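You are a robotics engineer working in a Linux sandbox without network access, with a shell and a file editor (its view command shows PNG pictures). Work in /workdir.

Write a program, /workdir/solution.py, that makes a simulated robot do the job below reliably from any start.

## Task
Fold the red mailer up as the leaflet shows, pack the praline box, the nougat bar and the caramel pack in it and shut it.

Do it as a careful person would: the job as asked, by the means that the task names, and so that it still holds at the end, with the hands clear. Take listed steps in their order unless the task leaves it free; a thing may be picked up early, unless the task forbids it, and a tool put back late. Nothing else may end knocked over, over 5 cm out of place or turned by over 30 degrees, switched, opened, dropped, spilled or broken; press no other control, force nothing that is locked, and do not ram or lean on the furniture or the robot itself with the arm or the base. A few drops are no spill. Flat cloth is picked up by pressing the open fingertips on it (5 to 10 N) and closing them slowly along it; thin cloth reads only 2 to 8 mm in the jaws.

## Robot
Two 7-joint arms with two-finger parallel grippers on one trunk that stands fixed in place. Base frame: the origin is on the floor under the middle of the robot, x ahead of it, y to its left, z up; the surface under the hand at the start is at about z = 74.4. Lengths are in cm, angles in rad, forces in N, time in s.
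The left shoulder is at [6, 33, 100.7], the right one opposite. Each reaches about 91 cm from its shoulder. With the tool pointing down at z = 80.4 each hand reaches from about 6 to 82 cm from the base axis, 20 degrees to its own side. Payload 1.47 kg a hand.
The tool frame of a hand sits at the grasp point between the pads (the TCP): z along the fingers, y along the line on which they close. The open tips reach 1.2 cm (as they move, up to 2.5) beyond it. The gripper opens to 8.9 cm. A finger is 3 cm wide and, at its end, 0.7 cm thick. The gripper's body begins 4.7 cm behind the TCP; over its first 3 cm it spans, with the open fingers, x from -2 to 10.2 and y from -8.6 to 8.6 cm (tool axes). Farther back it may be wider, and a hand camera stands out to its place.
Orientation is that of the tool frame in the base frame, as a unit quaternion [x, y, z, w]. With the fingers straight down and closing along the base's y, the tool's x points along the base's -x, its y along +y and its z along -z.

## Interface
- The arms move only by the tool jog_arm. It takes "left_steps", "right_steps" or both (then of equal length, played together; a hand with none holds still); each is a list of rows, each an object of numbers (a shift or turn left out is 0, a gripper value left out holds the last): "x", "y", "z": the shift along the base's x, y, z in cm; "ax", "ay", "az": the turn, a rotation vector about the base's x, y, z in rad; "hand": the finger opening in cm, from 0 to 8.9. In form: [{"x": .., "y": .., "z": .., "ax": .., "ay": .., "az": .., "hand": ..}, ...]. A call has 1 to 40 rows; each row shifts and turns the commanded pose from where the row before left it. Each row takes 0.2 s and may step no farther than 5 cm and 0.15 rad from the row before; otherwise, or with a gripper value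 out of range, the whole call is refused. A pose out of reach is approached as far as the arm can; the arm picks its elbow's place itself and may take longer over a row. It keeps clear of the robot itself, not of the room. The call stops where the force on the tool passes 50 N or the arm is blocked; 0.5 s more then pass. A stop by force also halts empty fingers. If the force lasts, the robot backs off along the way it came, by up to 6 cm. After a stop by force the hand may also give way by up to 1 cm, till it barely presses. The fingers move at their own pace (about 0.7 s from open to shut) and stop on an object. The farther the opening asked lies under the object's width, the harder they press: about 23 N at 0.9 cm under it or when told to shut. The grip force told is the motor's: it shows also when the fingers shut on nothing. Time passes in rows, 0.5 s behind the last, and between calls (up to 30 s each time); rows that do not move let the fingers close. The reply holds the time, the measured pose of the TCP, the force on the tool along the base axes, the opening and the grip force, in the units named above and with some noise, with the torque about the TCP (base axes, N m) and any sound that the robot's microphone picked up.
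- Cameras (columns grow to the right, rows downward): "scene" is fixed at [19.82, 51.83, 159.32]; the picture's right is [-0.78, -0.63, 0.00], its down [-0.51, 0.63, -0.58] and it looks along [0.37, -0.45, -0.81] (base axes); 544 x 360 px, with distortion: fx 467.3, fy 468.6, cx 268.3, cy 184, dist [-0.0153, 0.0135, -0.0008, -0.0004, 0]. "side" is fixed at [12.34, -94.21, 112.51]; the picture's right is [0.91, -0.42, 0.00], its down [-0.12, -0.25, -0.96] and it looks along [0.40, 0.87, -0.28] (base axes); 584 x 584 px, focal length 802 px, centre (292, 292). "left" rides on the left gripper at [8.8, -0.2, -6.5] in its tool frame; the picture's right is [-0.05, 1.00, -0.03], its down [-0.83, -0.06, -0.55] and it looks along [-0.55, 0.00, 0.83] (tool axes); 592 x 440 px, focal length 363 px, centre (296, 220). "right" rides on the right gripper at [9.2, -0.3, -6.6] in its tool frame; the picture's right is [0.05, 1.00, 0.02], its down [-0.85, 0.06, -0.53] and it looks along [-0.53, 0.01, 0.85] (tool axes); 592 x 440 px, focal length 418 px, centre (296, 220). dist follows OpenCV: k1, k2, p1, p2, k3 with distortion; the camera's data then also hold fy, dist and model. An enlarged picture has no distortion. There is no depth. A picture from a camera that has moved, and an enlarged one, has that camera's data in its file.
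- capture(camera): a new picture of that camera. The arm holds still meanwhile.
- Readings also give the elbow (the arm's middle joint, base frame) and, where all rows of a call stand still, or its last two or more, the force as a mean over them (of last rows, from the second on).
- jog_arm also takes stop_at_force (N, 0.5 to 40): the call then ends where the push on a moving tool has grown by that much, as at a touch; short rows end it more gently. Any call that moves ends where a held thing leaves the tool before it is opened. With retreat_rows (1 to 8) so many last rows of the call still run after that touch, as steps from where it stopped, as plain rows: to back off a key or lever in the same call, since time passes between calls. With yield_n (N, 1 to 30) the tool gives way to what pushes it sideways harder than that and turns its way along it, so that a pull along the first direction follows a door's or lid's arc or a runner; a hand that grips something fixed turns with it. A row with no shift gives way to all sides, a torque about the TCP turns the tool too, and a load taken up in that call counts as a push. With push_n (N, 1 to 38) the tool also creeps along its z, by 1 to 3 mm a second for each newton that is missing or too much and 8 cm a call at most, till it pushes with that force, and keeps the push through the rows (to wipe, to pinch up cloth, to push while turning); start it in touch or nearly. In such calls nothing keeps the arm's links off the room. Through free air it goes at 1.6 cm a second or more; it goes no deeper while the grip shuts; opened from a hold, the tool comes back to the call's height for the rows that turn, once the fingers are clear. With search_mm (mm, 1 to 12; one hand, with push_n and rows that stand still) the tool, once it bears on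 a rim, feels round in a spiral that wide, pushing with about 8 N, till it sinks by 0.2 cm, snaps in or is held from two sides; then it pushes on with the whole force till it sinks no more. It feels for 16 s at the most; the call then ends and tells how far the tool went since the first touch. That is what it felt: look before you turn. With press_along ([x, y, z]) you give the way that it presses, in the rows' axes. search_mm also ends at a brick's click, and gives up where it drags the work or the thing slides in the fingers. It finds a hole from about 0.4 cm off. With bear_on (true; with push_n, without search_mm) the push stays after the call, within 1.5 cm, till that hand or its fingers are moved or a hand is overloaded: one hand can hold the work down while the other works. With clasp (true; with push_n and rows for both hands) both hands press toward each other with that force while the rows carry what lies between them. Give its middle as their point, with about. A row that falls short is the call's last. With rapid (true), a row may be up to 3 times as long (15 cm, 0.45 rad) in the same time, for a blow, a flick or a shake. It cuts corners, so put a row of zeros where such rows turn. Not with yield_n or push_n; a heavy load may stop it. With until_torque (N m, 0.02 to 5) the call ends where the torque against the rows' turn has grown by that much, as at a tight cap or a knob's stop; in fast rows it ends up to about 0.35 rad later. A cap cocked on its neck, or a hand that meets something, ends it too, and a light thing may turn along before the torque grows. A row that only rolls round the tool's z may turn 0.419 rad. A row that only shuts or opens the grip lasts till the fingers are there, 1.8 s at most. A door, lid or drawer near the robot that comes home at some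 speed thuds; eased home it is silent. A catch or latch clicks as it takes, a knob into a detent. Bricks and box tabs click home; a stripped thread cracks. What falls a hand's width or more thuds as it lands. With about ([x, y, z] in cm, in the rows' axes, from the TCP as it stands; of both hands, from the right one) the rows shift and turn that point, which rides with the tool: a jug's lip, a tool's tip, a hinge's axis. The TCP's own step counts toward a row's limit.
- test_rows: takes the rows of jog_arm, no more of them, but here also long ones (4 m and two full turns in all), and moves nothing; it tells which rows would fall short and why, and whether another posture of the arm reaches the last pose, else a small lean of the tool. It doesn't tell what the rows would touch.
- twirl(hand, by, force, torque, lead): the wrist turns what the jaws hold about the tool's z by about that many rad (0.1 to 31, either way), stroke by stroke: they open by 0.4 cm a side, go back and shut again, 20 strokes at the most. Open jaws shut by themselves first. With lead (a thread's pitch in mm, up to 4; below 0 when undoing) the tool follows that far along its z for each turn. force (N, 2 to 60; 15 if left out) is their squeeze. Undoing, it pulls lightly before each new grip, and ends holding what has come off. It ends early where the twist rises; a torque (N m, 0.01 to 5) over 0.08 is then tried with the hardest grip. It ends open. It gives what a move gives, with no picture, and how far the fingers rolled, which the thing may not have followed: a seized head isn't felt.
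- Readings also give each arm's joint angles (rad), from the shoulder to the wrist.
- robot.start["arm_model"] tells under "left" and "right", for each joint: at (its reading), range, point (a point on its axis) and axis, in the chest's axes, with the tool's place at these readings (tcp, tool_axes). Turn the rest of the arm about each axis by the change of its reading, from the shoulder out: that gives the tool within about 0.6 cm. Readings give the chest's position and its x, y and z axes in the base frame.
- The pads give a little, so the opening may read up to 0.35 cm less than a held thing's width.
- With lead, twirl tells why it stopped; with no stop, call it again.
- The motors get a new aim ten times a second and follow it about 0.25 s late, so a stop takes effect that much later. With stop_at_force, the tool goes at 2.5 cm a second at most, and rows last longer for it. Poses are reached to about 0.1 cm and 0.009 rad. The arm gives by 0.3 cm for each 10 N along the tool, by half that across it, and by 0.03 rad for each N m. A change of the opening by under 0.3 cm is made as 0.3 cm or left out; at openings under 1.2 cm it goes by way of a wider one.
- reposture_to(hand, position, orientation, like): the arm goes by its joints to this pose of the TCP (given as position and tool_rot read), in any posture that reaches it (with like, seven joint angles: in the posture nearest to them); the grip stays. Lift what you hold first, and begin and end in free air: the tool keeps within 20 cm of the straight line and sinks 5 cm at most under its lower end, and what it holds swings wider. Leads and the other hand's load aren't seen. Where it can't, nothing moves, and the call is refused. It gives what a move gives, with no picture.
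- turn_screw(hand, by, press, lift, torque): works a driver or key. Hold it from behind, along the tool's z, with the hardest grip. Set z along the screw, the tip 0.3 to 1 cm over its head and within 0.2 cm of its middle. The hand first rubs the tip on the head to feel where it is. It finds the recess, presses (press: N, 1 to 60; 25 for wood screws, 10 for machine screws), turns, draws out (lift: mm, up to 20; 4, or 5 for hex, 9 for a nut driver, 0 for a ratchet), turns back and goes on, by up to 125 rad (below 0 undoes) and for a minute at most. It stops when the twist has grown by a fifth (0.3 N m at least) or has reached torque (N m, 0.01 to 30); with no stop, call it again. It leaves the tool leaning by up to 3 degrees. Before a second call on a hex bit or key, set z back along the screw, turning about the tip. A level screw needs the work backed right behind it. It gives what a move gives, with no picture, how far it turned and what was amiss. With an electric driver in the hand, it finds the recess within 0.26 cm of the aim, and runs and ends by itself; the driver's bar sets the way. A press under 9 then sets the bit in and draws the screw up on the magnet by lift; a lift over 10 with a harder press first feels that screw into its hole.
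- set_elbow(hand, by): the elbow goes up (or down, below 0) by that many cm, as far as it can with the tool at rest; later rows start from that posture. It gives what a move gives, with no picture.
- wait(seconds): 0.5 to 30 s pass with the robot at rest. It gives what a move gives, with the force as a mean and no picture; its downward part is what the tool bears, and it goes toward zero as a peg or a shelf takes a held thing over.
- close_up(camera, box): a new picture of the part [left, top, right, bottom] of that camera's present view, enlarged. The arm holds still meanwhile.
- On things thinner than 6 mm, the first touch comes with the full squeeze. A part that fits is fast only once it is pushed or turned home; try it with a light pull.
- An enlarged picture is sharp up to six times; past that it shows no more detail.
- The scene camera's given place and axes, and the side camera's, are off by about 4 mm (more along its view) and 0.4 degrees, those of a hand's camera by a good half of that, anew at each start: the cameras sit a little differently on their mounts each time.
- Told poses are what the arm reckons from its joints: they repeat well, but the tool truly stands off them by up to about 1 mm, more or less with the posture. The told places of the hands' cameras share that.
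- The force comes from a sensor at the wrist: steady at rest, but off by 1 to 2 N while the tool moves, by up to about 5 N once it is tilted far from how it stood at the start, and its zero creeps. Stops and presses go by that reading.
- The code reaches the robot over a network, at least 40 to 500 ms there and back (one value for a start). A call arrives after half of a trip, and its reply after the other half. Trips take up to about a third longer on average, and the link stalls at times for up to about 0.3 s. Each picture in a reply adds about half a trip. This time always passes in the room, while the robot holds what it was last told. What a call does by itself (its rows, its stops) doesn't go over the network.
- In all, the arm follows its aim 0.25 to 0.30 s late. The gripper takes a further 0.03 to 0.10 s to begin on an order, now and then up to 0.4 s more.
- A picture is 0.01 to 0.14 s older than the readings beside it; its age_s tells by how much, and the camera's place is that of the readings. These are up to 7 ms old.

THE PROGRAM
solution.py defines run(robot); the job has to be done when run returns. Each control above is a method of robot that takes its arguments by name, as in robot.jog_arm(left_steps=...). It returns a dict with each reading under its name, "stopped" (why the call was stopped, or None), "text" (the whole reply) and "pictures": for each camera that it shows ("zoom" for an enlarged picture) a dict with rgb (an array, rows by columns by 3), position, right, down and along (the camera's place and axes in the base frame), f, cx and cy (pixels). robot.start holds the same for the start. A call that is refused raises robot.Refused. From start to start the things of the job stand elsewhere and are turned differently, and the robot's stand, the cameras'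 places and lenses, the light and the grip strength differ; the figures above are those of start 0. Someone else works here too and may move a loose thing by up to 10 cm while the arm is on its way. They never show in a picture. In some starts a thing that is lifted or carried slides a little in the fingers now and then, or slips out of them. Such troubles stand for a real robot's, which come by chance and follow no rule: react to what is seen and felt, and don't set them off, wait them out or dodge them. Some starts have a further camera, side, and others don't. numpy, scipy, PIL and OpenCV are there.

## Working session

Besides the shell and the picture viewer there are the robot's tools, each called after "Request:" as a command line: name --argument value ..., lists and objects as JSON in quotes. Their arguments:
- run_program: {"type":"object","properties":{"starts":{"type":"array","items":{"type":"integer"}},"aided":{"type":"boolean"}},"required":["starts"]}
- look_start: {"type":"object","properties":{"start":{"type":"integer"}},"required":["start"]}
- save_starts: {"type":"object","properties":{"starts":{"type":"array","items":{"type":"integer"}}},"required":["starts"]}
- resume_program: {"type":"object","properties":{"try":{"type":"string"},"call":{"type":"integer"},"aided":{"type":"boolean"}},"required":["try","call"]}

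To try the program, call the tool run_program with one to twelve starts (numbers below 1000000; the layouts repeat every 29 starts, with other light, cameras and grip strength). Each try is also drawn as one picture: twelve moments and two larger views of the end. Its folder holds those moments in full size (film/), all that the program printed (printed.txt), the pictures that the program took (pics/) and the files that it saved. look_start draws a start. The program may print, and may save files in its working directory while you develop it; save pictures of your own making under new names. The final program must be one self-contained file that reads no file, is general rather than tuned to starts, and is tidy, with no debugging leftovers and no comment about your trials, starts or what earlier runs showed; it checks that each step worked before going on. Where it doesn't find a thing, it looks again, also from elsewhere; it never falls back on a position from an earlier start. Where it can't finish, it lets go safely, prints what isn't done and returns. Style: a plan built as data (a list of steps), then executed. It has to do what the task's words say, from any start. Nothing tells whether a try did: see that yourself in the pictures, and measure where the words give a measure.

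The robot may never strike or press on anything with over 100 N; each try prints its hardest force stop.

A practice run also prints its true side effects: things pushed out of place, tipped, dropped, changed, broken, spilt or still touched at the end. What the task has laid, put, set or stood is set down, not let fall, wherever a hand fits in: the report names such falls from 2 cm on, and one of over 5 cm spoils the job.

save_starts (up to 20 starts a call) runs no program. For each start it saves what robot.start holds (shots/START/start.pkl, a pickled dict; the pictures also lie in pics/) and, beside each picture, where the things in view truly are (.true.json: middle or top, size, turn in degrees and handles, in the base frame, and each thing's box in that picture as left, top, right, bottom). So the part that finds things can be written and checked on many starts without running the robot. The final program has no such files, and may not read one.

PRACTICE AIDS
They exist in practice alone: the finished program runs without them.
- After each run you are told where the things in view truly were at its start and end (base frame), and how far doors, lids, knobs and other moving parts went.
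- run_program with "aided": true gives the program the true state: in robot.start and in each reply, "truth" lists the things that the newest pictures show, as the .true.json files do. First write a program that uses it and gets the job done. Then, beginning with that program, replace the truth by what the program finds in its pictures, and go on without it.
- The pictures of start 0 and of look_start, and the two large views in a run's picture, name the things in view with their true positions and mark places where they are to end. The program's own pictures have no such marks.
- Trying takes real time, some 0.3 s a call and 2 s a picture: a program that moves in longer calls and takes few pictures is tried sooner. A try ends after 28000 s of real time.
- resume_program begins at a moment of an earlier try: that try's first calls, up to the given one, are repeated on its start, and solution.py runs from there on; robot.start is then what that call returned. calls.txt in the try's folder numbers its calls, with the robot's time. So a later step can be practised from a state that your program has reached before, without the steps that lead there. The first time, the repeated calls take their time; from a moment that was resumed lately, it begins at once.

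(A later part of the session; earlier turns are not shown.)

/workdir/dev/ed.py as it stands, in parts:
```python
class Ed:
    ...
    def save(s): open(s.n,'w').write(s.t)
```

```bash
cd /workdir && sed -n 84,165p solution.py && sed -n 235,406p solution.py
```

```text
    return hinge + spin @ (pose[0] - hinge), spin @ pose[1], pose[2]


def facing(camera, u=0.0, v=0.0):
    """Tool axes with the fingers down and the camera on the given side; the wrist leans by u and v degrees."""
    x = unit(camera)
    down = np.column_stack([x, np.cross(-W, x), -W])
    if abs(x[0]) > abs(x[1]):
        return turn(U, -v) @ turn(V, u) @ down
    return turn(V, u) @ turn(U, -v) @ down


def leaning(camera, lean):
    """Tool axes with the wrist leaning toward the camera's side."""
    return turn(np.cross(W, camera), lean) @ facing(camera)


def tip_reach(opening):
    """How far the fingertips stand beyond the TCP: the fingers swing on links."""
    return np.sqrt(5.5 ** 2 - (opening / 2 - 0.9) ** 2) - 3.0


def tips_at(point, axes, opening):
    """The pose that puts the point midway between the fingertips there."""
    return np.asarray(point, float) - tip_reach(opening) * axes[:, 2], axes, opening


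def pad_offset(axes, opening, side):
    """From the TCP to the end of the pad on the given side, at the height of that finger's lowest corner."""
    corner = 1.25 * abs(axes[2, 0]) + 0.35 * (1 - np.hypot(axes[2, 1], axes[2, 2]))
    return tip_reach(opening) * axes[:, 2] + np.sign(axes[:, 1] @ side) * opening / 2 * axes[:, 1] - corner * W


def pad_at(point, axes, opening, side):
    return np.asarray(point, float) - pad_offset(axes, opening, side), axes, opening


def lifted(pose, height):
    return vec(*pose[0][:2], max(pose[0][2], height)), *pose[1:]


def backed(pose, distance=5):
    return pose[0] - distance * pose[1][:, 2], *pose[1:]


def spread(path, step):
    """Fills a path in, from after its first pose, so that no two poses are farther apart than a row may go."""
    poses = []
    for (point, axes, _), (goal, tool, opening) in zip(path, path[1:]):
        spin = Rot.from_matrix(tool @ axes.T).as_rotvec()
        n = int(max(np.linalg.norm(goal - point) / step, np.linalg.norm(spin) / 0.145) - 1e-6) + 1
        poses += [(point + t * (goal - point), Rot.from_rotvec(t * spin).as_matrix() @ axes, opening)
                  for t in np.arange(1, n + 1) / n]
    return poses


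class Frame:
    """A level frame that stands in the base frame."""

    def __init__(self, origin, yaw):
        self.origin, self.yaw, self.axes = np.array(origin, float), yaw, turn(W, yaw)

    def to_base(self, points):
        return self.origin + np.asarray(points) @ self.axes.T

    def from_base(self, points):
        return (np.asarray(points) - self.origin) @ self.axes

    def poses_to_base(self, poses):
        return [(self.to_base(point), self.axes @ axes, opening) for point, axes, opening in poses]

    def poses_from(self, other, poses):
        return Frame(self.from_base(other.origin), other.yaw - self.yaw).poses_to_base(poses)

    def moved(self, u, v, yaw, w=0.0):
        return Frame(self.to_base((u, v, w)), self.yaw + yaw)

    def distance(self, other):
        return np.linalg.norm(other.origin - self.origin) + abs(other.yaw - self.yaw) / 3


WORKPLACE = Frame((48, 12, 74.2), 0)
class Arms:
    """Both arms, moved by poses in the mailer's frame."""

    def __init__(self, robot, frame):
        self.robot, self.reply, self.frame = robot, robot.start, frame
        self.aim = {h: self.measured(h) for h in NAME}
        self.chains = {h: Chain(robot.start["arm_model"][NAME[h]], robot.start["chest position"]) for h in NAME}
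        self.carrying, self.clicks = False, 0

    def measured(self, h):
        return (np.array(self.reply[NAME[h] + "_position"], float),
                Rot.from_quat(self.reply[NAME[h] + "_tool_rot"]).as_matrix())

    def place(self, h):
        return self.frame.from_base(self.measured(h)[0])

    def width(self, h):
        return self.reply[NAME[h] + "_width"]

    def force(self, h):
        return np.array(self.reply[NAME[h] + "_wrist_force"], float) @ self.frame.axes

    def shoulder(self, h):
        return self.frame.from_base(self.chains[h].shoulder)

    def shifted(self, h, by=(0, 0, 0), opening=None):
        """The pose that was last asked for, shifted."""
        point, axes = self.aim[h]
        return self.frame.from_base(point) + by, self.frame.axes.T @ axes, opening

    def rows(self, h, poses):
        point, axes = self.aim[h]
        rows = []
        for goal, tool, opening in poses:
            change = np.r_[goal - point, Rot.from_matrix(tool @ axes.T).as_rotvec()]
            rows.append(dict(zip(("x", "y", "z", "ax", "ay", "az"), map(float, change))))
            if opening is not None:
                rows[-1]["hand"] = float(np.clip(opening, 0, 8.9))
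            point, axes = goal, tool
        return rows

    def parted(self, why):
        """Whether a call stopped only because card that was being pushed has left the fingers."""
        return bool(why) and "left the tool" in why and not self.carrying

    def move_both(self, paths, step=3.0, slack=0.6, resume=True, **options):
        """Plays the paths together, falling short by no more than the slack; tells whether a touch ended them."""
        for _ in range(30):
            if not any(paths.values()):
                return False
            paths = {h: spread([self.shifted(h), *path], step) for h, path in paths.items() if path}
            count = min(40, max(map(len, paths.values())))
            batch = {h: self.frame.poses_to_base((path + path[-1:] * count)[:count]) for h, path in paths.items()}
            self.reply = self.robot.jog_arm(**{NAME[h] + "_steps": self.rows(h, batch[h]) for h in batch}, **options)
            why, short = self.reply["stopped"], re.search(r"out of reach.*?row (\d+)", self.reply["text"])
            self.clicks += "click" in self.reply["text"]
            for h in batch:
                self.aim[h] = self.measured(h) if why or short or "push_n" in options else batch[h][-1][:2]
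            if self.parted(why):
                if not resume:
                    return False
                count = max(1, int(re.search(r"row (\d+)", why).group(1)) - 1)
            elif why:
                require("as much as was asked" in why, why)
                return True
            elif short:
                first = int(short.group(1))
                misses = np.max([[np.linalg.norm(pose[0] - self.aim[h][0]) for pose in batch[h][first - 1:]]
                                 for h in batch], 0)
                require(misses.min() < slack, "a pose is out of reach")
                count = first + misses.argmin()
            paths = {h: path[count:] for h, path in paths.items()}
        raise Trouble("the hand makes no headway")

    def move(self, h, path, step=3.0, **options):
        return self.move_both({h: path}, step, **options)

    def touch(self, h, by, force=3.0, step=0.1):
        """Creeps by that shift till the hand meets something; tells whether it did."""
        return self.move(h, [self.shifted(h, by)], step, stop_at_force=force)

    def grip(self, h, opening):
        self.move(h, [self.shifted(h, opening=opening)] * 2)
        return self.width(h)

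    def push(self, h, pose, force, rows=5, stay=False):
        self.move(h, [pose] * rows, push_n=force, press_along=[0, 0, -1], bear_on=stay)

    def bear_down(self, h, force):
        """Keeps pressing straight down, with the sideways strain taken out."""
        idle = self.force(h)
        self.push(h, self.shifted(h), force, 3, stay=True)
        strain = (self.force(h) - idle) * (1, 1, 0)
        self.push(h, self.shifted(h, strain / 15), force, 3, stay=True)

    def lean_in(self, h, force):
        """Sinks in short steps till the hand presses with about that force, metered by the arm's own give."""
        for _ in range(18):
            if (missing := min(force - self.force(h)[2], 45 - np.linalg.norm(self.force(h)))) > 2:
                self.move(h, [self.shifted(h, -min(missing / 45, 0.3) * W)] * 2, resume=False)

    def wait(self, seconds):
        self.reply = self.robot.wait(seconds=seconds)

    def aloft(self, h, pose):
        """The pose lifted clear of everything, and drawn in where the arm would not reach that far."""
        point, axes, opening = lifted(pose, CRUISE)
        while True:
            wrist = (point - self.shoulder(h)) @ axes - 24.7 * W
            if np.hypot(wrist[2], np.hypot(*wrist[:2]) - 7.6) < 62.5:
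                return point, axes, opening
            point = point - 0.3 * heading(bearing(point - self.shoulder(h)))

    def way_down(self, h, pose):
        return [self.aloft(h, pose)] + [lifted(pose, max(pose[0][2] + 3, 11)), pose] * int(pose[0][2] < CRUISE)

    def posture(self, h, stroke, firm=False):
        path = self.way_down(h, stroke[0]) + list(stroke[1:]) + self.way_down(h, stroke[-1])[1::-1]
        return self.chains[h].posture(self.frame.poses_to_base(path[:1] + spread(path, 6)), firm)

    def leeway(self, strokes, floor=-np.inf):
        """The least leeway in any of these (hand, stroke) pairs; it is not worked out below the floor."""
        least = EASY
        for h, stroke in strokes:
            if least > floor:
                least = min(least, self.posture(h, stroke)[0])
        return least

    def easiest(self, ways, strokes, enough=EASY):
        """The first way whose strokes leave the joints enough leeway, or else the one that leaves the most."""
        best, most = None, -np.inf
        for way in ways:
            if most < enough and (leeway := self.leeway(strokes(way), most)) > most:
                best, most = way, leeway
        return best

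    def rise(self, h):
        if self.shifted(h)[0][2] < CRUISE - 0.5:
            self.move(h, self.way_down(h, self.shifted(h))[1::-1], 4.5, slack=5)

    def descend(self, h, pose, force=10):
        require(not self.move(h, [pose], 1, stop_at_force=force), "something is in the hand's way")

    def cross_to(self, h, pose, joints):
        """Goes to the pose by the joints; if no way leads straight to that posture, by way of any other."""
        point, axes, _ = self.frame.poses_to_base([pose])[0]
        go = partial(self.robot.reposture_to, hand=NAME[h], position=point.tolist(),
                     orientation=Rot.from_matrix(axes).as_quat().tolist())
        for _ in range(3):
            try:
                self.reply = go(like=joints.tolist())
            except self.robot.Refused:
                self.reply = go()
                with suppress(self.robot.Refused):
                    self.reply = go(like=joints.tolist())
            why = self.reply["stopped"]
            self.aim[h] = self.measured(h) if why else (point, axes)
            if not self.parted(why):
                break
        require(not why, why)

    def travel(self, h, *stroke, firm=False, force=10):
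        """Crosses over to the start of a stroke, in a posture that suits all of it, and feels its way down."""
        self.rise(h)
        above, *down = self.way_down(h, stroke[0])
        self.cross_to(h, above, self.posture(h, stroke, firm)[1])
        self.move(h, down[:1] or [above], 4.5, slack=1.5)
        if down:
            self.descend(h, down[1], force)


# ---------------------------------------------------------------- seeing the mailer
```

```bash
cd /workdir && sed -n 406,730p solution.py
```

```text
# ---------------------------------------------------------------- seeing the mailer

def traced(*corners):
    """Pairs of close points along edges of the mailer's left half; the card lies to the left of their direction."""
    return np.array([(a + t * (b - a), a + t * (b - a) + 0.05 * unit(b - a))
                     for a, b in itertools.pairwise(np.array([(*corner, CARD)[:3] for corner in corners]))
                     for t in np.linspace(0, 1, int(np.linalg.norm(b - a) / 0.45) + 2)[1:-1]]).reshape(-1, 2, 3)


def on_side(h, edges):
    return edges if h == LEFT else edges[:, ::-1] * (1, -1, 1)


HALF_BLANK = traced((30.55, 0), (30.55, 6.4), (29.15, 7.75), (23.9, 7.75), (21.5, 14.2), (17.85, 14.2), (14.9, 12.05),
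                    (13.5, 10.1), (12.55, 10), (12.4, 12), (11, 14.5), (6.05, 14.5), (6.05, 16.2), (5.65, 16.4),
                    (5.33, 23.6), (-5.33, 23.6), (-5.65, 16.4), (-6.05, 16.2), (-6.05, 14.5), (-11, 14.5),
                    (-12.4, 12), (-12.6, 9.2), (-12.8, 9), (-12.8, 1))
BLANK = np.vstack([on_side(h, HALF_BLANK) for h in NAME])
BLANK_MIDDLE, BLANK_RADIUS = 5.4 * U, 25.9  # the smallest circle round the blank
BLANK_CORE = 2 * U  # the middle of the largest circle within it
HALF_BOX = np.vstack([traced((6, 9.45, 3), (6, 9.32, 0.15), (-5.95, 9.32, 0.15), (-5.95, 9.45, RIM)),
                      traced((-5.66, 8, RIM), (-5.66, 1, RIM)), traced((-5.66, -1, RIM), (-5.66, -7, RIM))])


def fixed_edges(raised, h):
    """The edges on that hand's side that do not depend on how far a crease has sprung back."""
    if ("side", h) in raised:
        return on_side(h, HALF_BOX)
    u, v, _ = HALF_BLANK[:, 0].T
    flat = [(v > 14.6) | (u * end < 0) | (("wall", end) not in raised) for end in (FRONT, BACK)]
    return on_side(h, HALF_BLANK[np.all(flat, 0)])


class View:
    """A hand camera's picture, as logarithms: of its brightness, and of its red and its blue over its green."""

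    def __init__(self, picture, mount, table=None):
        logs = np.log(cv2.GaussianBlur(picture["rgb"].astype(np.float32), (0, 0), 0.7) + 6)
        self.light, self.red, self.blue = logs[..., 1], logs[..., 0] - logs[..., 1], logs[..., 2] - logs[..., 1]
        self.position, self.axes = picture["position"], np.transpose([picture[k] for k in ("right", "down", "along")])
        self.focal, self.centre = picture["f"], vec(picture["cx"], picture["cy"])
        self.mount, self.table = mount, table

    def project(self, points):
        local = ((points - self.position) @ self.axes - self.mount[:3]) @ Rot.from_rotvec(self.mount[3:]).as_matrix()
        return self.centre + self.focal * local[..., :2] / np.maximum(local[..., 2:], 1)

    def across(self, edges, offsets):
        """For each edge, the pixels that lie so many cm outside it, and their direction."""
        pixels = self.project(edges)
        outward = unit(pixels[..., 1, ::-1] - pixels[..., 0, ::-1]) * (-1, 1)
        scale = self.focal / np.linalg.norm(edges[..., :1, :] - self.position, axis=-1, keepdims=True)
        return pixels[..., :1, :] + scale * np.reshape(offsets, (-1, 1)) * outward[..., None, :], outward

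    def contrast(self, edges):
        """The share of the edges that have red inside and none outside."""
        inside, outside = np.moveaxis(sample(self.red, self.across(edges, (-1, 1))[0]), -1, 0)
        return np.mean((inside > RED) & (inside - outside > 0.3), -1)

    def surroundings(self, edges):
        """The red and the blue of the lighter half of what lies outside the edges."""
        light, red, blue = (sample(image, self.across(edges, 1.5)[0]) for image in (self.light, self.red, self.blue))
        lit = light > np.nanmedian(light) - 0.2
        return np.median(red[lit]), np.median(blue[lit])

    def borders(self, edges, reach):
        """Where the red ends near each edge: which edges show that, the pixels and the outward directions."""
        pixels, outward = self.across(edges, np.arange(-reach - 0.3, reach + 0.301, 0.02))
        profile = np.clip(sample(self.red, pixels), 0.1, 1.1)
        fall = -np.nan_to_num(ndimage.gaussian_filter1d(profile, 7, order=1, mode="nearest"))
        best = fall.argmax(1)
        clear = (fall.max(1) > 0.011) & (best >= 15) & (best < fall.shape[1] - 15)
        return clear, pixels[clear, best[clear]], outward[clear]


def sample(image, pixels):
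    """The picture's values at these pixels, NaN outside it."""
    return ndimage.map_coordinates(image, np.moveaxis(pixels[..., ::-1], -1, 0), np.float32, order=1, cval=np.nan)


def search(view, edges, frame, reach, turns):
    """The place on a grid round the frame at which the edges fit the picture best."""
    shifts = np.array(list(itertools.product(*[np.arange(-reach, reach + 0.1, 1.25)] * 2, [0])))
    scores = [view.contrast(frame.moved(0, 0, yaw).to_base(edges[::len(edges) // 80 + 1]) + shifts[:, None, None])
              - 0.004 * np.linalg.norm(shifts, axis=1) - 0.001 * abs(yaw) for yaw in turns]
    i, j = np.unravel_index(np.argmax(scores), np.shape(scores))
    return Frame(frame.origin + shifts[j], frame.yaw + turns[i])


def fit(views, edges, frame, mounts=(), height_doubt=0.0):
    """Lays the edges on the pictures, correcting the given camera mounts; gives the frame and the least share met."""
    doubts = np.r_[3, 3, 10, height_doubt, np.tile(MOUNT_DOUBT, len(mounts))]

    def adopt(values):
        values = values * doubts
        for mount, value in zip(mounts, values[4:].reshape(-1, 6)):
            mount[:] = value
        return frame.moved(*values[:4])

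    def misses(values):
        points = adopt(values).to_base(edges[:, 0])
        return [((view.project(points[clear]) - pixels) * outward).sum(1)
                for view, (clear, pixels, outward) in zip(views, found)]

    def costs(values):
        miss = np.concatenate(misses(values))
        return np.r_[np.sign(miss) * np.sqrt(np.log1p((miss / (3 * reach)) ** 2)), 2 * values]

    best = np.zeros(len(doubts))
    for reach in (2, 1, 0.7, 0.7) if mounts else (1.3, 1, 0.6, 0.35, 0.3):
        found = [view.borders(adopt(best).to_base(edges), reach) for view in views]
        best = least_squares(costs, best).x
    place = adopt(best)
    in_sight = [np.isfinite(sample(view.red, view.project(place.to_base(edges[:, 0])))).sum() for view in views]
    met = [np.sum(np.abs(miss) < 2) for miss in misses(best)]
    return place, np.min(met / np.maximum(in_sight, 0.7 * len(edges)))


# ---------------------------------------------------------------- seeing the sweets

def wrapping(view, sweet, margin=1.0):
    """The pixels that have the colour of that sweet's wrapping, judged against the table's."""
    red, blue = view.red - view.table[0], view.blue - view.table[1]
    shine = np.interp(view.light - np.percentile(view.light, 70), (-2, 0, 2), (-0.4, 0, 1.2))
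    return {"blue": (blue - red > 0.3 * margin) & (view.blue > -0.17) & (view.red < 0.3),
            "green": (red < -0.16 * margin) & (view.red < 0.03) & (view.blue < -0.15),
            "yellow": (shine - blue > 0.33 * margin) & (view.blue < -0.45) & (np.abs(view.red - 0.27) < 0.33),
            }[sweet.colour]


def wrapping_at_box(view, sweet):
    """The same against the red card: there yellow may be dull in the shade, or look green where it is overexposed."""
    if sweet.colour == "yellow":
        return wrapping(view, sweet) | (view.blue < -0.3) & (view.red < -0.7 * view.blue)
    return wrapping(view, sweet) & (view.light < 5.4)


def grid(first, second, height, step):
    return np.stack(np.meshgrid(np.arange(*first, step), np.arange(*second, step), [height]), -1)[:, :, 0]


def top_face(corners, eye):
    """The middle, direction, length and width of a sweet's top, from an outline that may take in its sides."""
    short, long = sorted(np.diff(corners[:3], axis=0), key=np.linalg.norm)
    middle, sizes = corners.mean(0) * (1, 1, 0), []
    for side in (long, short):
        aside, size = (eye - middle) @ unit(side), np.linalg.norm(side)
        flank = max(abs(aside) - size / 2, 0) * SWEET_HEIGHT / (eye[2] - SWEET_HEIGHT)
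        middle = middle - np.sign(aside) * flank / 2 * unit(side)
        sizes.append(size - flank - 0.08)
    return middle, unit(long), *sizes


def outlines(mask):
    """The large patches of a mask, with their lettering filled in."""
    mask = mask.astype(np.uint8)
    for how, size in ((cv2.MORPH_CLOSE, 5), (cv2.MORPH_OPEN, 9)):
        mask = cv2.morphologyEx(mask, how, cv2.getStructuringElement(cv2.MORPH_ELLIPSE, (size, size)))
        patches, _ = cv2.findContours(mask, cv2.RETR_EXTERNAL, cv2.CHAIN_APPROX_SIMPLE)
        cv2.fillPoly(mask, patches, 1)
    return [patch for patch in patches if cv2.contourArea(patch) > 1000]


def spot_sweet(view, frame, sweet, slack, margin):
    """The top face of the patch that looks most like the sweet, or None; the slack is for its proportions."""
    eye = frame.from_base(view.position)
    plane = grid((-45, 45), (-45, 45), SWEET_HEIGHT, 0.1) + eye * (1, 1, 0)
    best, least = None, 1.0
    for patch in outlines(sample(wrapping(view, sweet, margin), view.project(frame.to_base(plane))) > 0.5):
        box = cv2.minAreaRect(patch)
        middle, axis, length, width = top_face(plane[0, 0] + 0.1 * np.c_[cv2.boxPoints(box), np.zeros(4)], eye)
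        to_scale = length * sweet.width / sweet.length
        unlike = max(abs(length / sweet.length - 1) / 0.2, abs(to_scale - width) / slack,
                     (1 - cv2.contourArea(patch) / np.prod(box[1])) / 0.3)
        if unlike < least:
            best, least = (middle, axis, length, (width + to_scale) / 2), unlike
    return best


def slippage(view, sweet, length, middle, along):
    """How far the sweet has slid lengthwise in the fingers, judged by its end; 0 if its colour does not show."""
    strip = grid((1.5, 9), (-1, 1), 0, 0.05)
    share = sample(wrapping_at_box(view, sweet), view.project(Frame(middle, bearing(along)).to_base(strip))).mean(0)
    end = strip[0, np.nancumsum(share - 0.3).argmax(), 0] + 0.15
    return end - length / 2 if end > 2 else 0.0


class Job(Arms):
    """The arms and their cameras, with what is known of the mailer."""

    def __init__(self, robot):
        super().__init__(robot, WORKPLACE)
        self.mounts, self.tables = {h: np.zeros(6) for h in NAME}, {}
        self.holds, self.raised = {}, set()

    def view(self, h):
        return View(self.robot.capture(camera=NAME[h])["pictures"][NAME[h]], self.mounts[h], self.tables.get(h))

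    def look(self, h, share=0.6):
        """Takes the mailer's place from a new picture; tells whether that share of its edges is there."""
        view, edges = self.view(h), fixed_edges(self.raised, h)
        frame, met = fit([view], edges, search(view, edges, self.frame, 12.5, range(-24, 25, 4)))
        if met > share:
            self.frame = frame
        return met > share

    def covered(self, view, mask, points):
        """Which of these places the mask covers in the picture."""
        return sample(mask, view.project(self.frame.to_base(points))) > 0.5

    def sees_card(self, h, points):
        view = self.view(h)
        return self.covered(view, view.red > RED, points).mean() > 0.35


# ---------------------------------------------------------------- standing by and holding

def standby(h, u=-2):
    """Beside the mailer, with its near side in the camera's view."""
    return vec(u, 22 * h, CRUISE), facing(h * V), WIDE


def hover(job, h, point, height):
    """Brings that hand's camera to where it looks straight down on the point."""
    def pose(roll):
        axes = leaning(heading(bearing(point - job.shoulder(h)) + roll), -32)
        return vec(*point[:2], height) - axes @ (9, 0, -6.5), axes, WIDE

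    job.travel(h, pose(job.easiest((0, -45 * h, -90 * h, -120 * h, 90 * h), lambda roll: [(h, [pose(roll)])])))


def let_go(job, h, opening):
    job.grip(h, opening)
    job.move(h, [backed(job.shifted(h))], slack=3)


def release(job, h):
    if job.place(h)[2] < 20:
        let_go(job, h, job.width(h) + 1.5)


def park(job, h):
    if job.holds.pop(h, None) is hold_wall:
        let_go(job, h, 3)
    if np.linalg.norm(job.place(h) - job.aloft(h, standby(h))[0]) > 2:
        job.travel(h, standby(h))


def press_on(job, h, point, lean, opening, force):
    job.travel(h, tips_at(point + 1.3 * W, facing(h * V, v=lean * h), opening))
    require(job.touch(h, -2.1 * W, step=0.15), "there is no card under the holding hand")
    job.bear_down(h, force)


def hold_base(job, h):
    press_on(job, h, vec(0, 3 * h, CARD), 20, 5, 26)


def hold_floor(job, h):
    press_on(job, h, vec(0, 0.5 * h, CARD), 20, 0, 26)


def hold_rim(job, h):
    press_on(job, h, vec(-1.6, 9.5 * h, RIM), 9, 5, 26)


def hold_beside_lid(job, h):
    """Leans well out of the lid's way; so slanted, a harder press would squeeze the box out from under the fingers."""
    press_on(job, h, vec(0, 10.3 * h, RIM), 22, 8, 9)


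def side_grip(h):
    return tips_at((-2.2, 8.94 * h, 5.2), facing(-U, u=-10), 4.4)


def hold_wall(job, h, *then):
    """Pinches a finished side wall, which also keeps the box from turning."""
    job.travel(h, side_grip(h), *then)
    require(0.6 < job.grip(h, 0) < 1.5, "the side wall is not between the fingers")


def look_round(job, h):
    for u in (8, -10, -2):
        job.travel(h, lifted(standby(h, u), 42))
        if job.look(h):
            return
    raise Trouble("the mailer is not to be seen as it should be by now")


def locate(job, h):
    """Has that hand find the mailer from beside it, or else from higher up; gives how far it has moved."""
    first = job.frame
    for _ in range(4):
        park(job, h)
        last = job.frame
        if not job.look(h):
            look_round(job, h)
        elif job.frame.distance(last) < 3:
            return job.frame.distance(first)
    raise Trouble("the mailer's place stays uncertain")


def hold(job, h, how):
    """Pins the mailer with one hand, and has the other look where it now lies."""
    for _ in range(3):
        if job.holds.get(h) is not how:
            if job.holds.get(h) is hold_wall:
                park(job, h)
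            locate(job, -h)
            job.holds[h] = how
            how(job, h)
        if locate(job, -h) < 2:
            return
        park(job, h)
    raise Trouble("the mailer does not stay in its place")


def feel_card(job, h, axes):
    """Touches the flat card with the outer finger; gives the height of its upper face."""
    idle = job.force(h)
    require(job.touch(h, -2 * W, step=0.07), "there is no card under the finger")
    return (job.place(h) + pad_offset(axes, WIDE, h * V))[2] + (job.force(h) - idle)[2] / 23


# ---------------------------------------------------------------- finding and placing the blank
```

```bash
cd /workdir && python3 - <<'E'
import glob,os
from PIL import Image,ImageDraw
fs=sorted(glob.glob('runs/110_start110/pics/*.png'))[-28:]
W,H=370,275
im=Image.new('RGB',(W*5,H*6))
for i,f in enumerate(fs):
    a=Image.open(f).convert('RGB').resize((W,H)); ImageDraw.Draw(a).text((4,4),os.path.basename(f),fill='white'); im.paste(a,((i%5)*W,(i//5)*H))
im.save('dev/m110.png')
E
```

```text
(no output)
```

View /workdir/dev/m110.png

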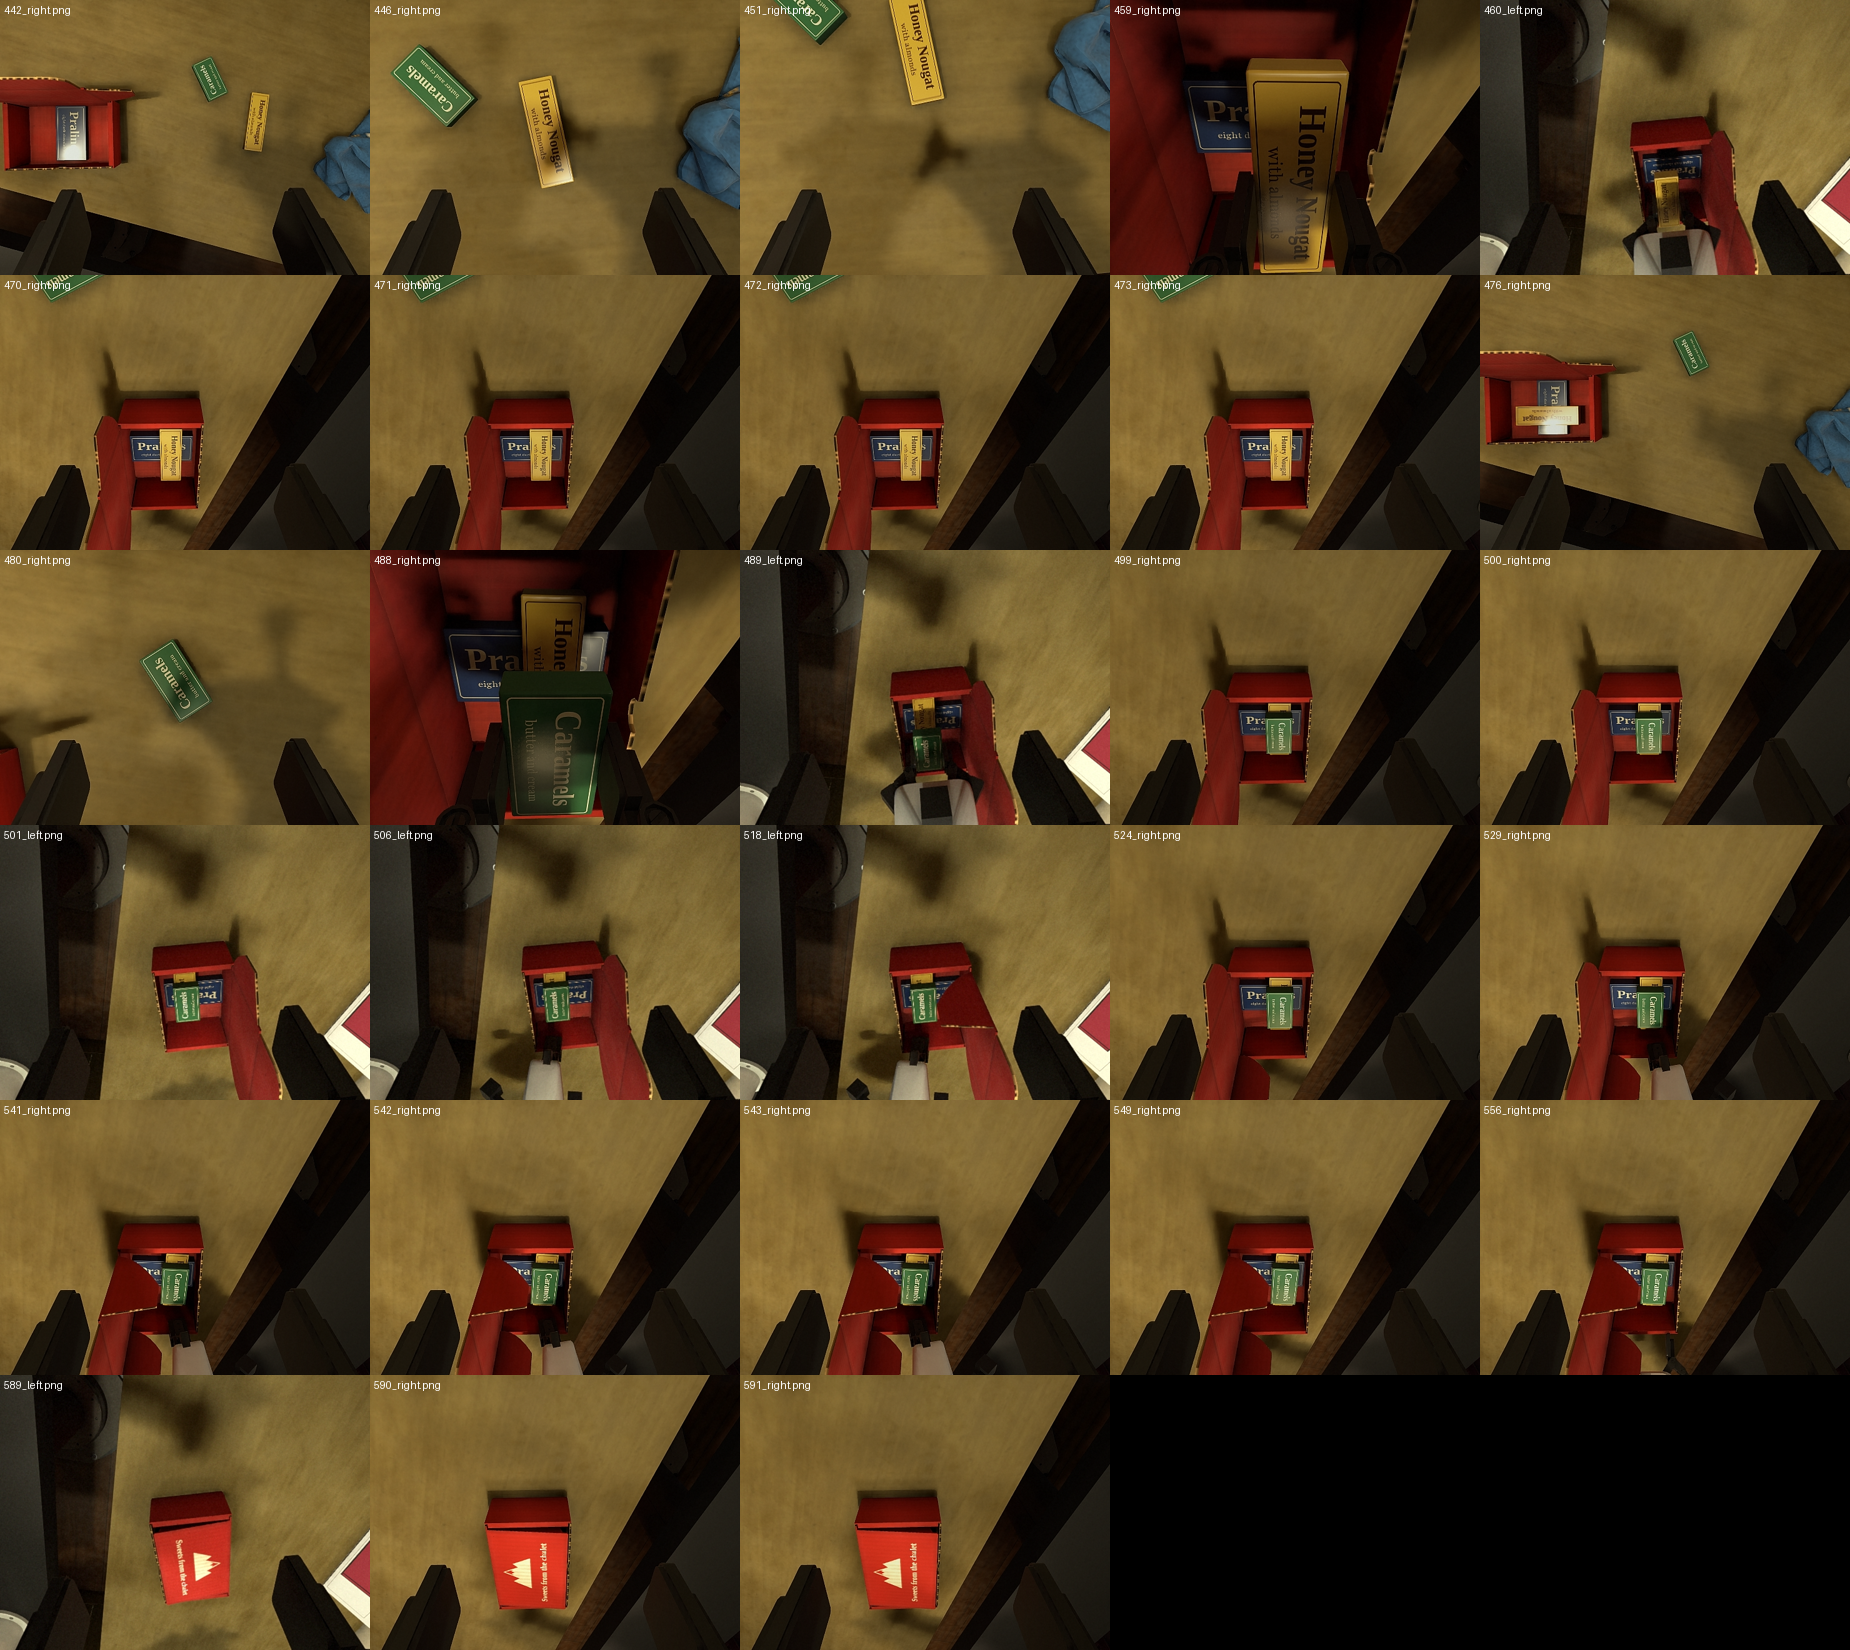

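```bash
cd /workdir && cat dev/rs dev/mk dev/stub.py dev/final.py dev/ed.py; cat dev/e19.py; ls dev
```

```text
#!/bin/bash
# dev/rs 071_start41 e9.py
cd /workdir; dev/mk $2; grep -h "^STATE" runs/$1/log.txt | sed 's/^STATE /STATE=/' >> solution.py
#!/bin/bash
cd /workdir/dev; cat core.py see.py fold.py plan.py stub.py $1 > ../solution.py
import pickle,builtins,traceback
np.set_printoptions(precision=2,suppress=True,linewidth=200)
_f=open('log.txt','w')
def log(*k): builtins.print(*k,file=_f,flush=True)
MODEL={'left': {'at': [0.65956, -0.14137, 0.05306, 1.85598, 0.00716, 1.42576, -2.43107], 'range': [[-3.05433, 3.05433], [-2.02458, 2.05949], [-3.05433, 3.05433], [-0.05236, 3.15905], [-3.05433, 3.05433], [-1.65806, 3.10669], [-3.05433, 3.05433]], 'point': [[6.0, 33.0, 0.0], [6.0, 33.0, 0.0], [2.74, 35.53, 29.01], [6.67, 32.13, 29.75], [33.15, 9.24, 32.5], [33.15, 9.24, 32.5], [38.92, 4.27, 22.81]], 'axis': [[0.0, 0.0, -1.0], [0.6128, 0.7903, 0.0], [0.1114, -0.0864, -0.99], [0.6534, 0.7569, 0.0075], [-0.7498, 0.6459, 0.1434], [0.6527, 0.7576, 0.0004], [-0.0012, 0.0005, 1.0]], 'slides': [False, False, False, False, False, False, False], 'tcp': [38.94, 4.27, 7.83], 'tool_axes': [[-1.0, 0.0006, -0.0012], [0.0006, 1.0, -0.0005], [0.0012, -0.0005, -1.0]]}, 'right': {'at': [-1.13307, -0.60772, 0.67911, 2.18864, 0.36861, 1.45805, 2.54836], 'range': [[-3.05433, 3.05433], [-2.02458, 2.05949], [-3.05433, 3.05433], [-0.05236, 3.15905], [-3.05433, 3.05433], [-1.65806, 3.10669], [-3.05433, 3.05433]], 'point': [[6.0, -33.0, 0.0], [6.0, -33.0, 0.0], [-1.09, -17.85, 24.06], [3.32, -19.49, 26.39], [33.8, -36.6, 29.68], [33.8, -36.6, 29.68], [40.1, -40.84, 19.97]], 'axis': [[0.0, 0.0, 1.0], [0.9057, 0.4239, 0.0], [-0.242, 0.5171, 0.821], [0.4861, 0.7969, -0.3586], [0.8247, -0.5541, -0.1135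], [0.5577, 0.8301, -0.0007], [-0.0012, 0.0, -1.0]], 'slides': [False, False, False, False, False, False, False], 'tcp': [40.08, -40.84, 4.99], 'tool_axes': [[-1.0, -0.0017, 0.0012], [-0.0017, 1.0, 0.0], [-0.0012, 0.0, -1.0]]}}
def _T(a):
    a.seen.update({t['name']:t for t in a.reply.get('truth',[])})
    return {t['name']:t for t in a.reply.get('truth',[])}
def ang(a):
    T={''.join(w[0] for w in n.split()[2:]).upper():t['now'] for n,t in _T(a).items() if 'now' in t and 'mailer' in n}
    return ' '.join('%s=%.0f'%(n,T[n]) for n in sorted(T) if abs(T[n])>2.6 and (abs(T[n]-90)>4.6 or n in('L','TF','LLW','RLW')))
def where(a):
    m=_T(a).get('red mailer')
    if not m: return ''
    return '%s %.0f/%.0f'%(a.frame.from_base(m['centre']).round(1),(m['yaw']+90-a.frame.yaw+90)%180-90,m['tilt'])
def st(a,name,*hs,idle=0):
    if name[:2]=='==': a.step=name[2:]; return log('==',a.step,a.robot.n,round(a.reply['t']))
    if name.startswith('tight') and name.endswith('0.30 '): return
    if name.startswith('TROUBLE'):
        log('  joints',a.joints(1),a.joints(-1),a.place(1),a.place(-1))
        for c in('side','scene'):
            try: a.robot.capture(camera=c)
            except Exception: pass
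    if name.startswith(('item','laid','slid')) and a.step[9:] in _T(a):
        t=a.seen[a.step[9:]]; name+=' true %s %s %s'%(t['centre'] if name[0]=='i' else a.frame.from_base(t['centre']).round(1),t['yaw'],t['size'][:2])
    log(' ',name,' '.join('%s F%s w%.2f'%(NAME[h][0],(a.force(h)-idle).round(1),a.width(h)) for h in hs),where(a),ang(a))
class Spy:
    def __init__(s,r): s.r=r; s.start={'arm_model':MODEL,**r.start}; s.Refused=r.Refused; s.n=0
    def __getattr__(s,k):
        def f(**w):
            rep=getattr(s.r,k)(**w); s.n+=1
            extra=[l[:260] for l in rep['text'].split('\n') if not l.startswith(('t:','left_','right_','chest','left joints','right joints','stops so far')) and 'as much as was asked' not in l]
            if extra and k!='capture': log('   !',s.n,k,[x.replace('; the commanded pose is now the measured one','').replace('the held thing left the tool','LEFT').replace('stopped in ','') for x in extra],[n[0] for n in w if 'steps' in n],rep.get('left_wrist_force'),rep.get('right_wrist_force'),[(t['centre'][:2],t['yaw']) for t in rep.get('truth',[]) if t['name']=='red mailer'])
            return rep
        return f
Job0=Job
Frame.__repr__=lambda s:'<%.0f,%.0f,%.0f>'%(*s.origin[:2],s.yaw)
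class Job(Job0):
    def __init__(s,robot):
        global JOB; JOB=s
        super().__init__(Spy(robot)); s.seen={}; s.pics=[]; s.step=''; _T(s)
    def joints(s,h): return s.reply[NAME[h]+'_joint angles']
    def view(s,h):
        r=s.robot.capture(camera=NAME[h]); p=dict(r['pictures'][NAME[h]]); s.reply={**s.reply,'truth':r.get('truth',[])}; _T(s)
        s.pics.append(dict(pic=p,h=h,step=s.step,raised=set(s.raised),truth=dict(s.seen),frame=(s.frame.origin,s.frame.yaw),tool=s.measured(h),width=s.width(h),carry=s.carrying,mounts=s.mounts,tables=s.tables,n=s.robot.n))
        return View(p,s.mounts[h],s.tables.get(h))
def snap(job,*cams):
    for c in cams or ('scene',):
        p=job.robot.capture(camera=c); job.reply={**job.reply,'truth':p.get('truth',[])}; p=p['pictures'][c]
        if c in('left','right'): continue
        d=job.frame.to_base((0,0,6))-p['position']; z=d@p['along']; x=p['cx']+p['f']*(d@p['right'])/z; y=p['cy']+p['f']*(d@p['down'])/z; r=p['f']*17/z
        job.robot.close_up(camera=c,box=[int(max(0,x-r)),int(max(0,y-r*.75)),int(min(p['rgb'].shape[1],x+r)),int(min(p['rgb'].shape[0],y+r*.75))])
run0=run
def guarded(f):
    try: f()
    except Exception: builtins.print('CRASH'); log(traceback.format_exc()[-1200:])
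    log('STATE',dict(mounts={h:m.round(4).tolist() for h,m in JOB.mounts.items()},tables={h:np.round(t,2).tolist() for h,t in JOB.tables.items()},z=round(JOB.frame.origin[2],2)))
    pickle.dump(JOB.pics,open('pics.pkl','wb'))
def run(robot): guarded(lambda:run0(robot))
def resumed(robot,raised=(),holds={}):
    job=Job(robot); job.mounts={h:np.array(m) for h,m in STATE['mounts'].items()}; job.tables=STATE['tables']
    if 'red mailer' not in job.seen: snap(job,'left','right'); _T(job)
    m=job.seen['red mailer']; job.frame=Frame((*m['centre'][:2],STATE['z']),m['yaw']%180-90); job.raised=set(raised); job.holds=dict(holds)
    return job
def execute(job,steps):
    for s in steps:
        if not attempt(job,*s): return log('GAVE UP')
WALLS=[('wall',1),('wall',-1)]
def exact(keys):
    global ang
    def ang(a):
        T={''.join(w[0] for w in n.split()[2:]).upper():t['now'] for n,t in _T(a).items() if 'now' in t and 'mailer' in n}
        return ' '.join('%s=%.1f'%(n,T[n]) for n in keys.split() if n in T)
import re
t=''.join(open('/workdir/dev/%s.py'%n).read() for n in('core','see','fold','plan'))
t=''.join(l for l in t.splitlines(True) if not re.match(r'\s*st\(',l))
t=re.sub(r'\n+# -----','\n\n\n# -----',t)
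assert not re.search(r'\bst\(',t)
open('/workdir/dev/final_solution.py','w').write(t)
print(len(t.splitlines()),'lines; long:',[i+1 for i,l in enumerate(t.splitlines()) if len(l)>120])
class Ed:
    def __init__(s,n): s.n='/workdir/dev/%s.py'%n; s.t=open(s.n).read()
    def rep(s,a,b):
        assert s.t.count(a)==1,(s.t.count(a),a)
        s.t=s.t.replace(a,b)
    def between(s,a,b,new):
        i=s.t.index(a); j=s.t.index(b,i) if b else len(s.t); s.t=s.t[:i]+new+s.t[j:]
    def save(s): open(s.n,'w').write(s.t)
def run(robot):
    def f():
        job=resumed(robot,WALLS+[('side',1),('side',-1)]); execute(job,PLAN[15:16])
    guarded(f)
core.py
data.py
dbg.py
e1.py
e10.py
e11.py
e12.py
e13.py
e14.py
e15.py
e16.py
e17.py
e18.py
e19.py
e2.py
e3.py
e4.py
e5.py
e6.py
e7.py
e8.py
e9.py
ed.py
emu
emu.py
feas.py
final.py
final_solution.py
fold.py
fold_old.py
geo.py
kin.py
l
lib0.py
m110.png
mc.py
mk
mont.py
old
ortho.py
p
plan.py
rs
s
see.py
stub.py
t1.py
t2.py
t3.py
t4.py
tile.py
why.py
```

```bash
cd /workdir && python3 - <<'E'
import glob,os
from PIL import Image,ImageDraw
fs=['runs/110_start110/pics/%s.png'%n for n in ('442_right','470_right','499_right','549_right','556_right','590_right')]
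boxes=[(0,100,240,300)]+[(130,170,370,370)]*4+[(130,180,370,380)]
im=Image.new('RGB',(600*3,500*2))
for i,(f,b) in enumerate(zip(fs,boxes)):
    a=Image.open(f).convert('RGB').crop(b).resize((600,500),Image.LANCZOS).point(lambda v:min(255,int(255*(v/255)**0.6))); ImageDraw.Draw(a).text((4,4),os.path.basename(f),fill='white'); im.paste(a,((i%3)*600,(i//3)*500))
im.save('dev/m110b.png')
E
```

```text
(no output)
```

View /workdir/dev/m110b.png

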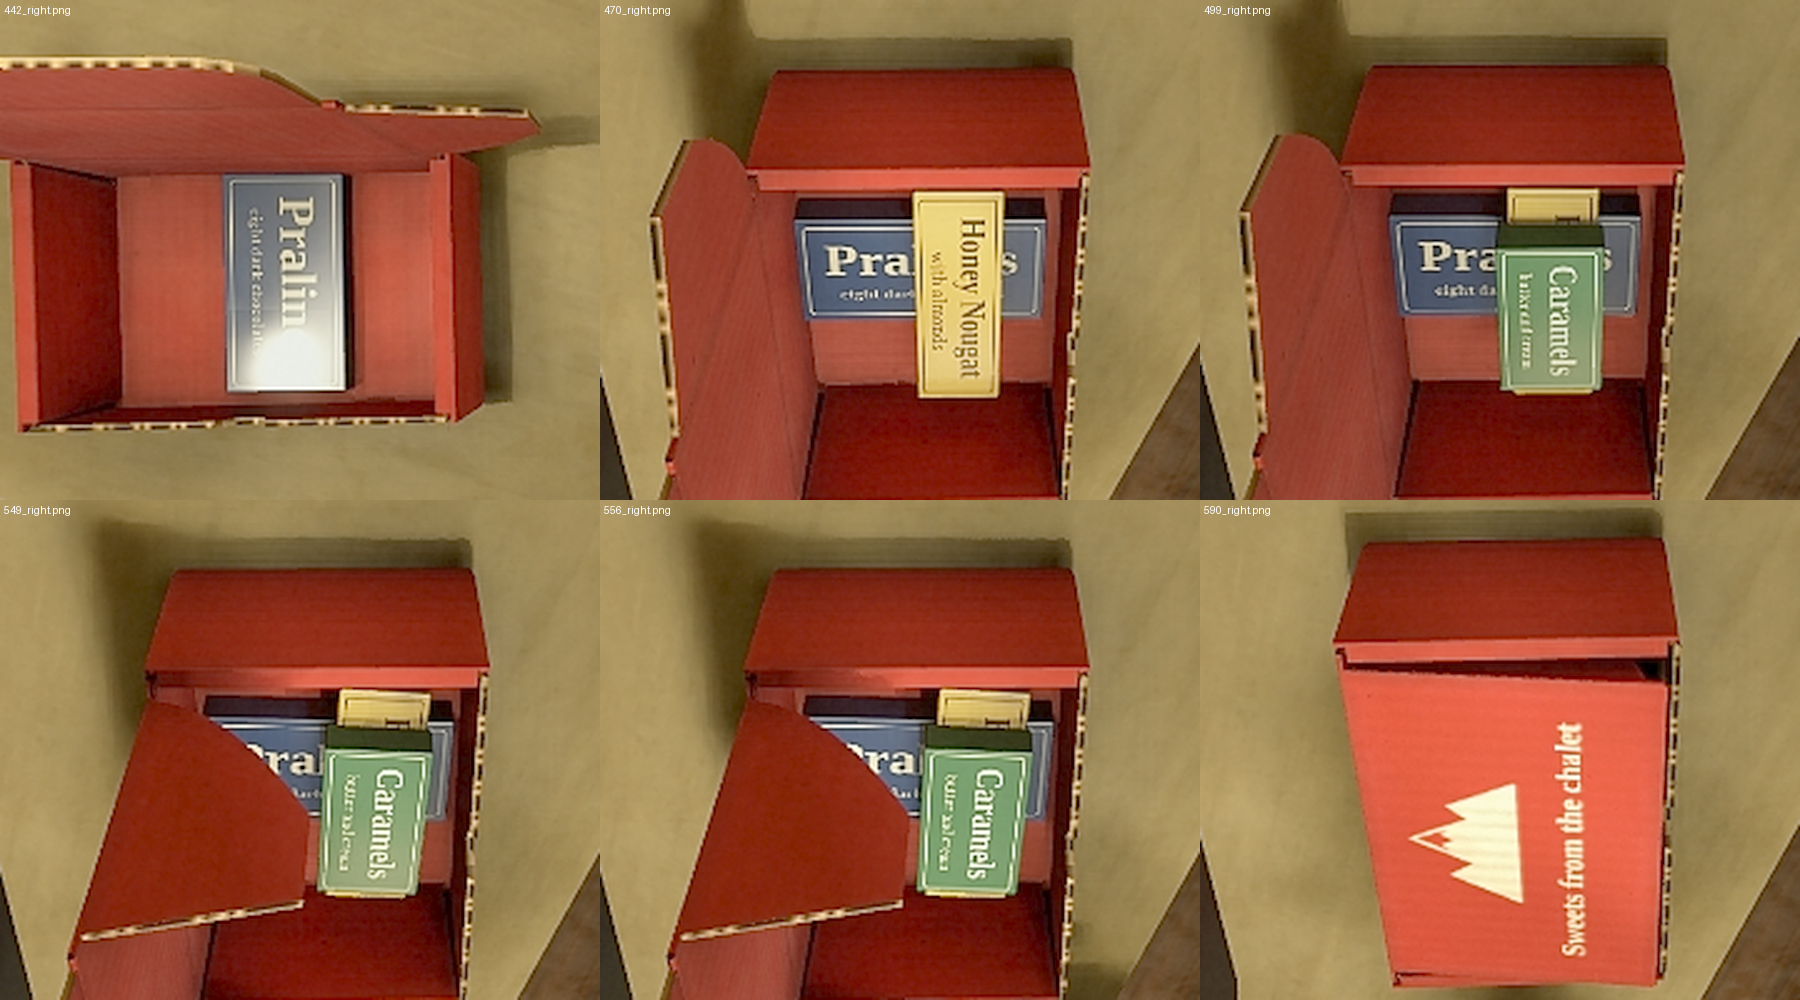

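Request:
save_starts --starts '[110]'

```text
shots/110: start.pkl, pics/000_scene.true.json, pics/000_right.true.json, pics/000_left.true.json, pics/000_side.true.json
```

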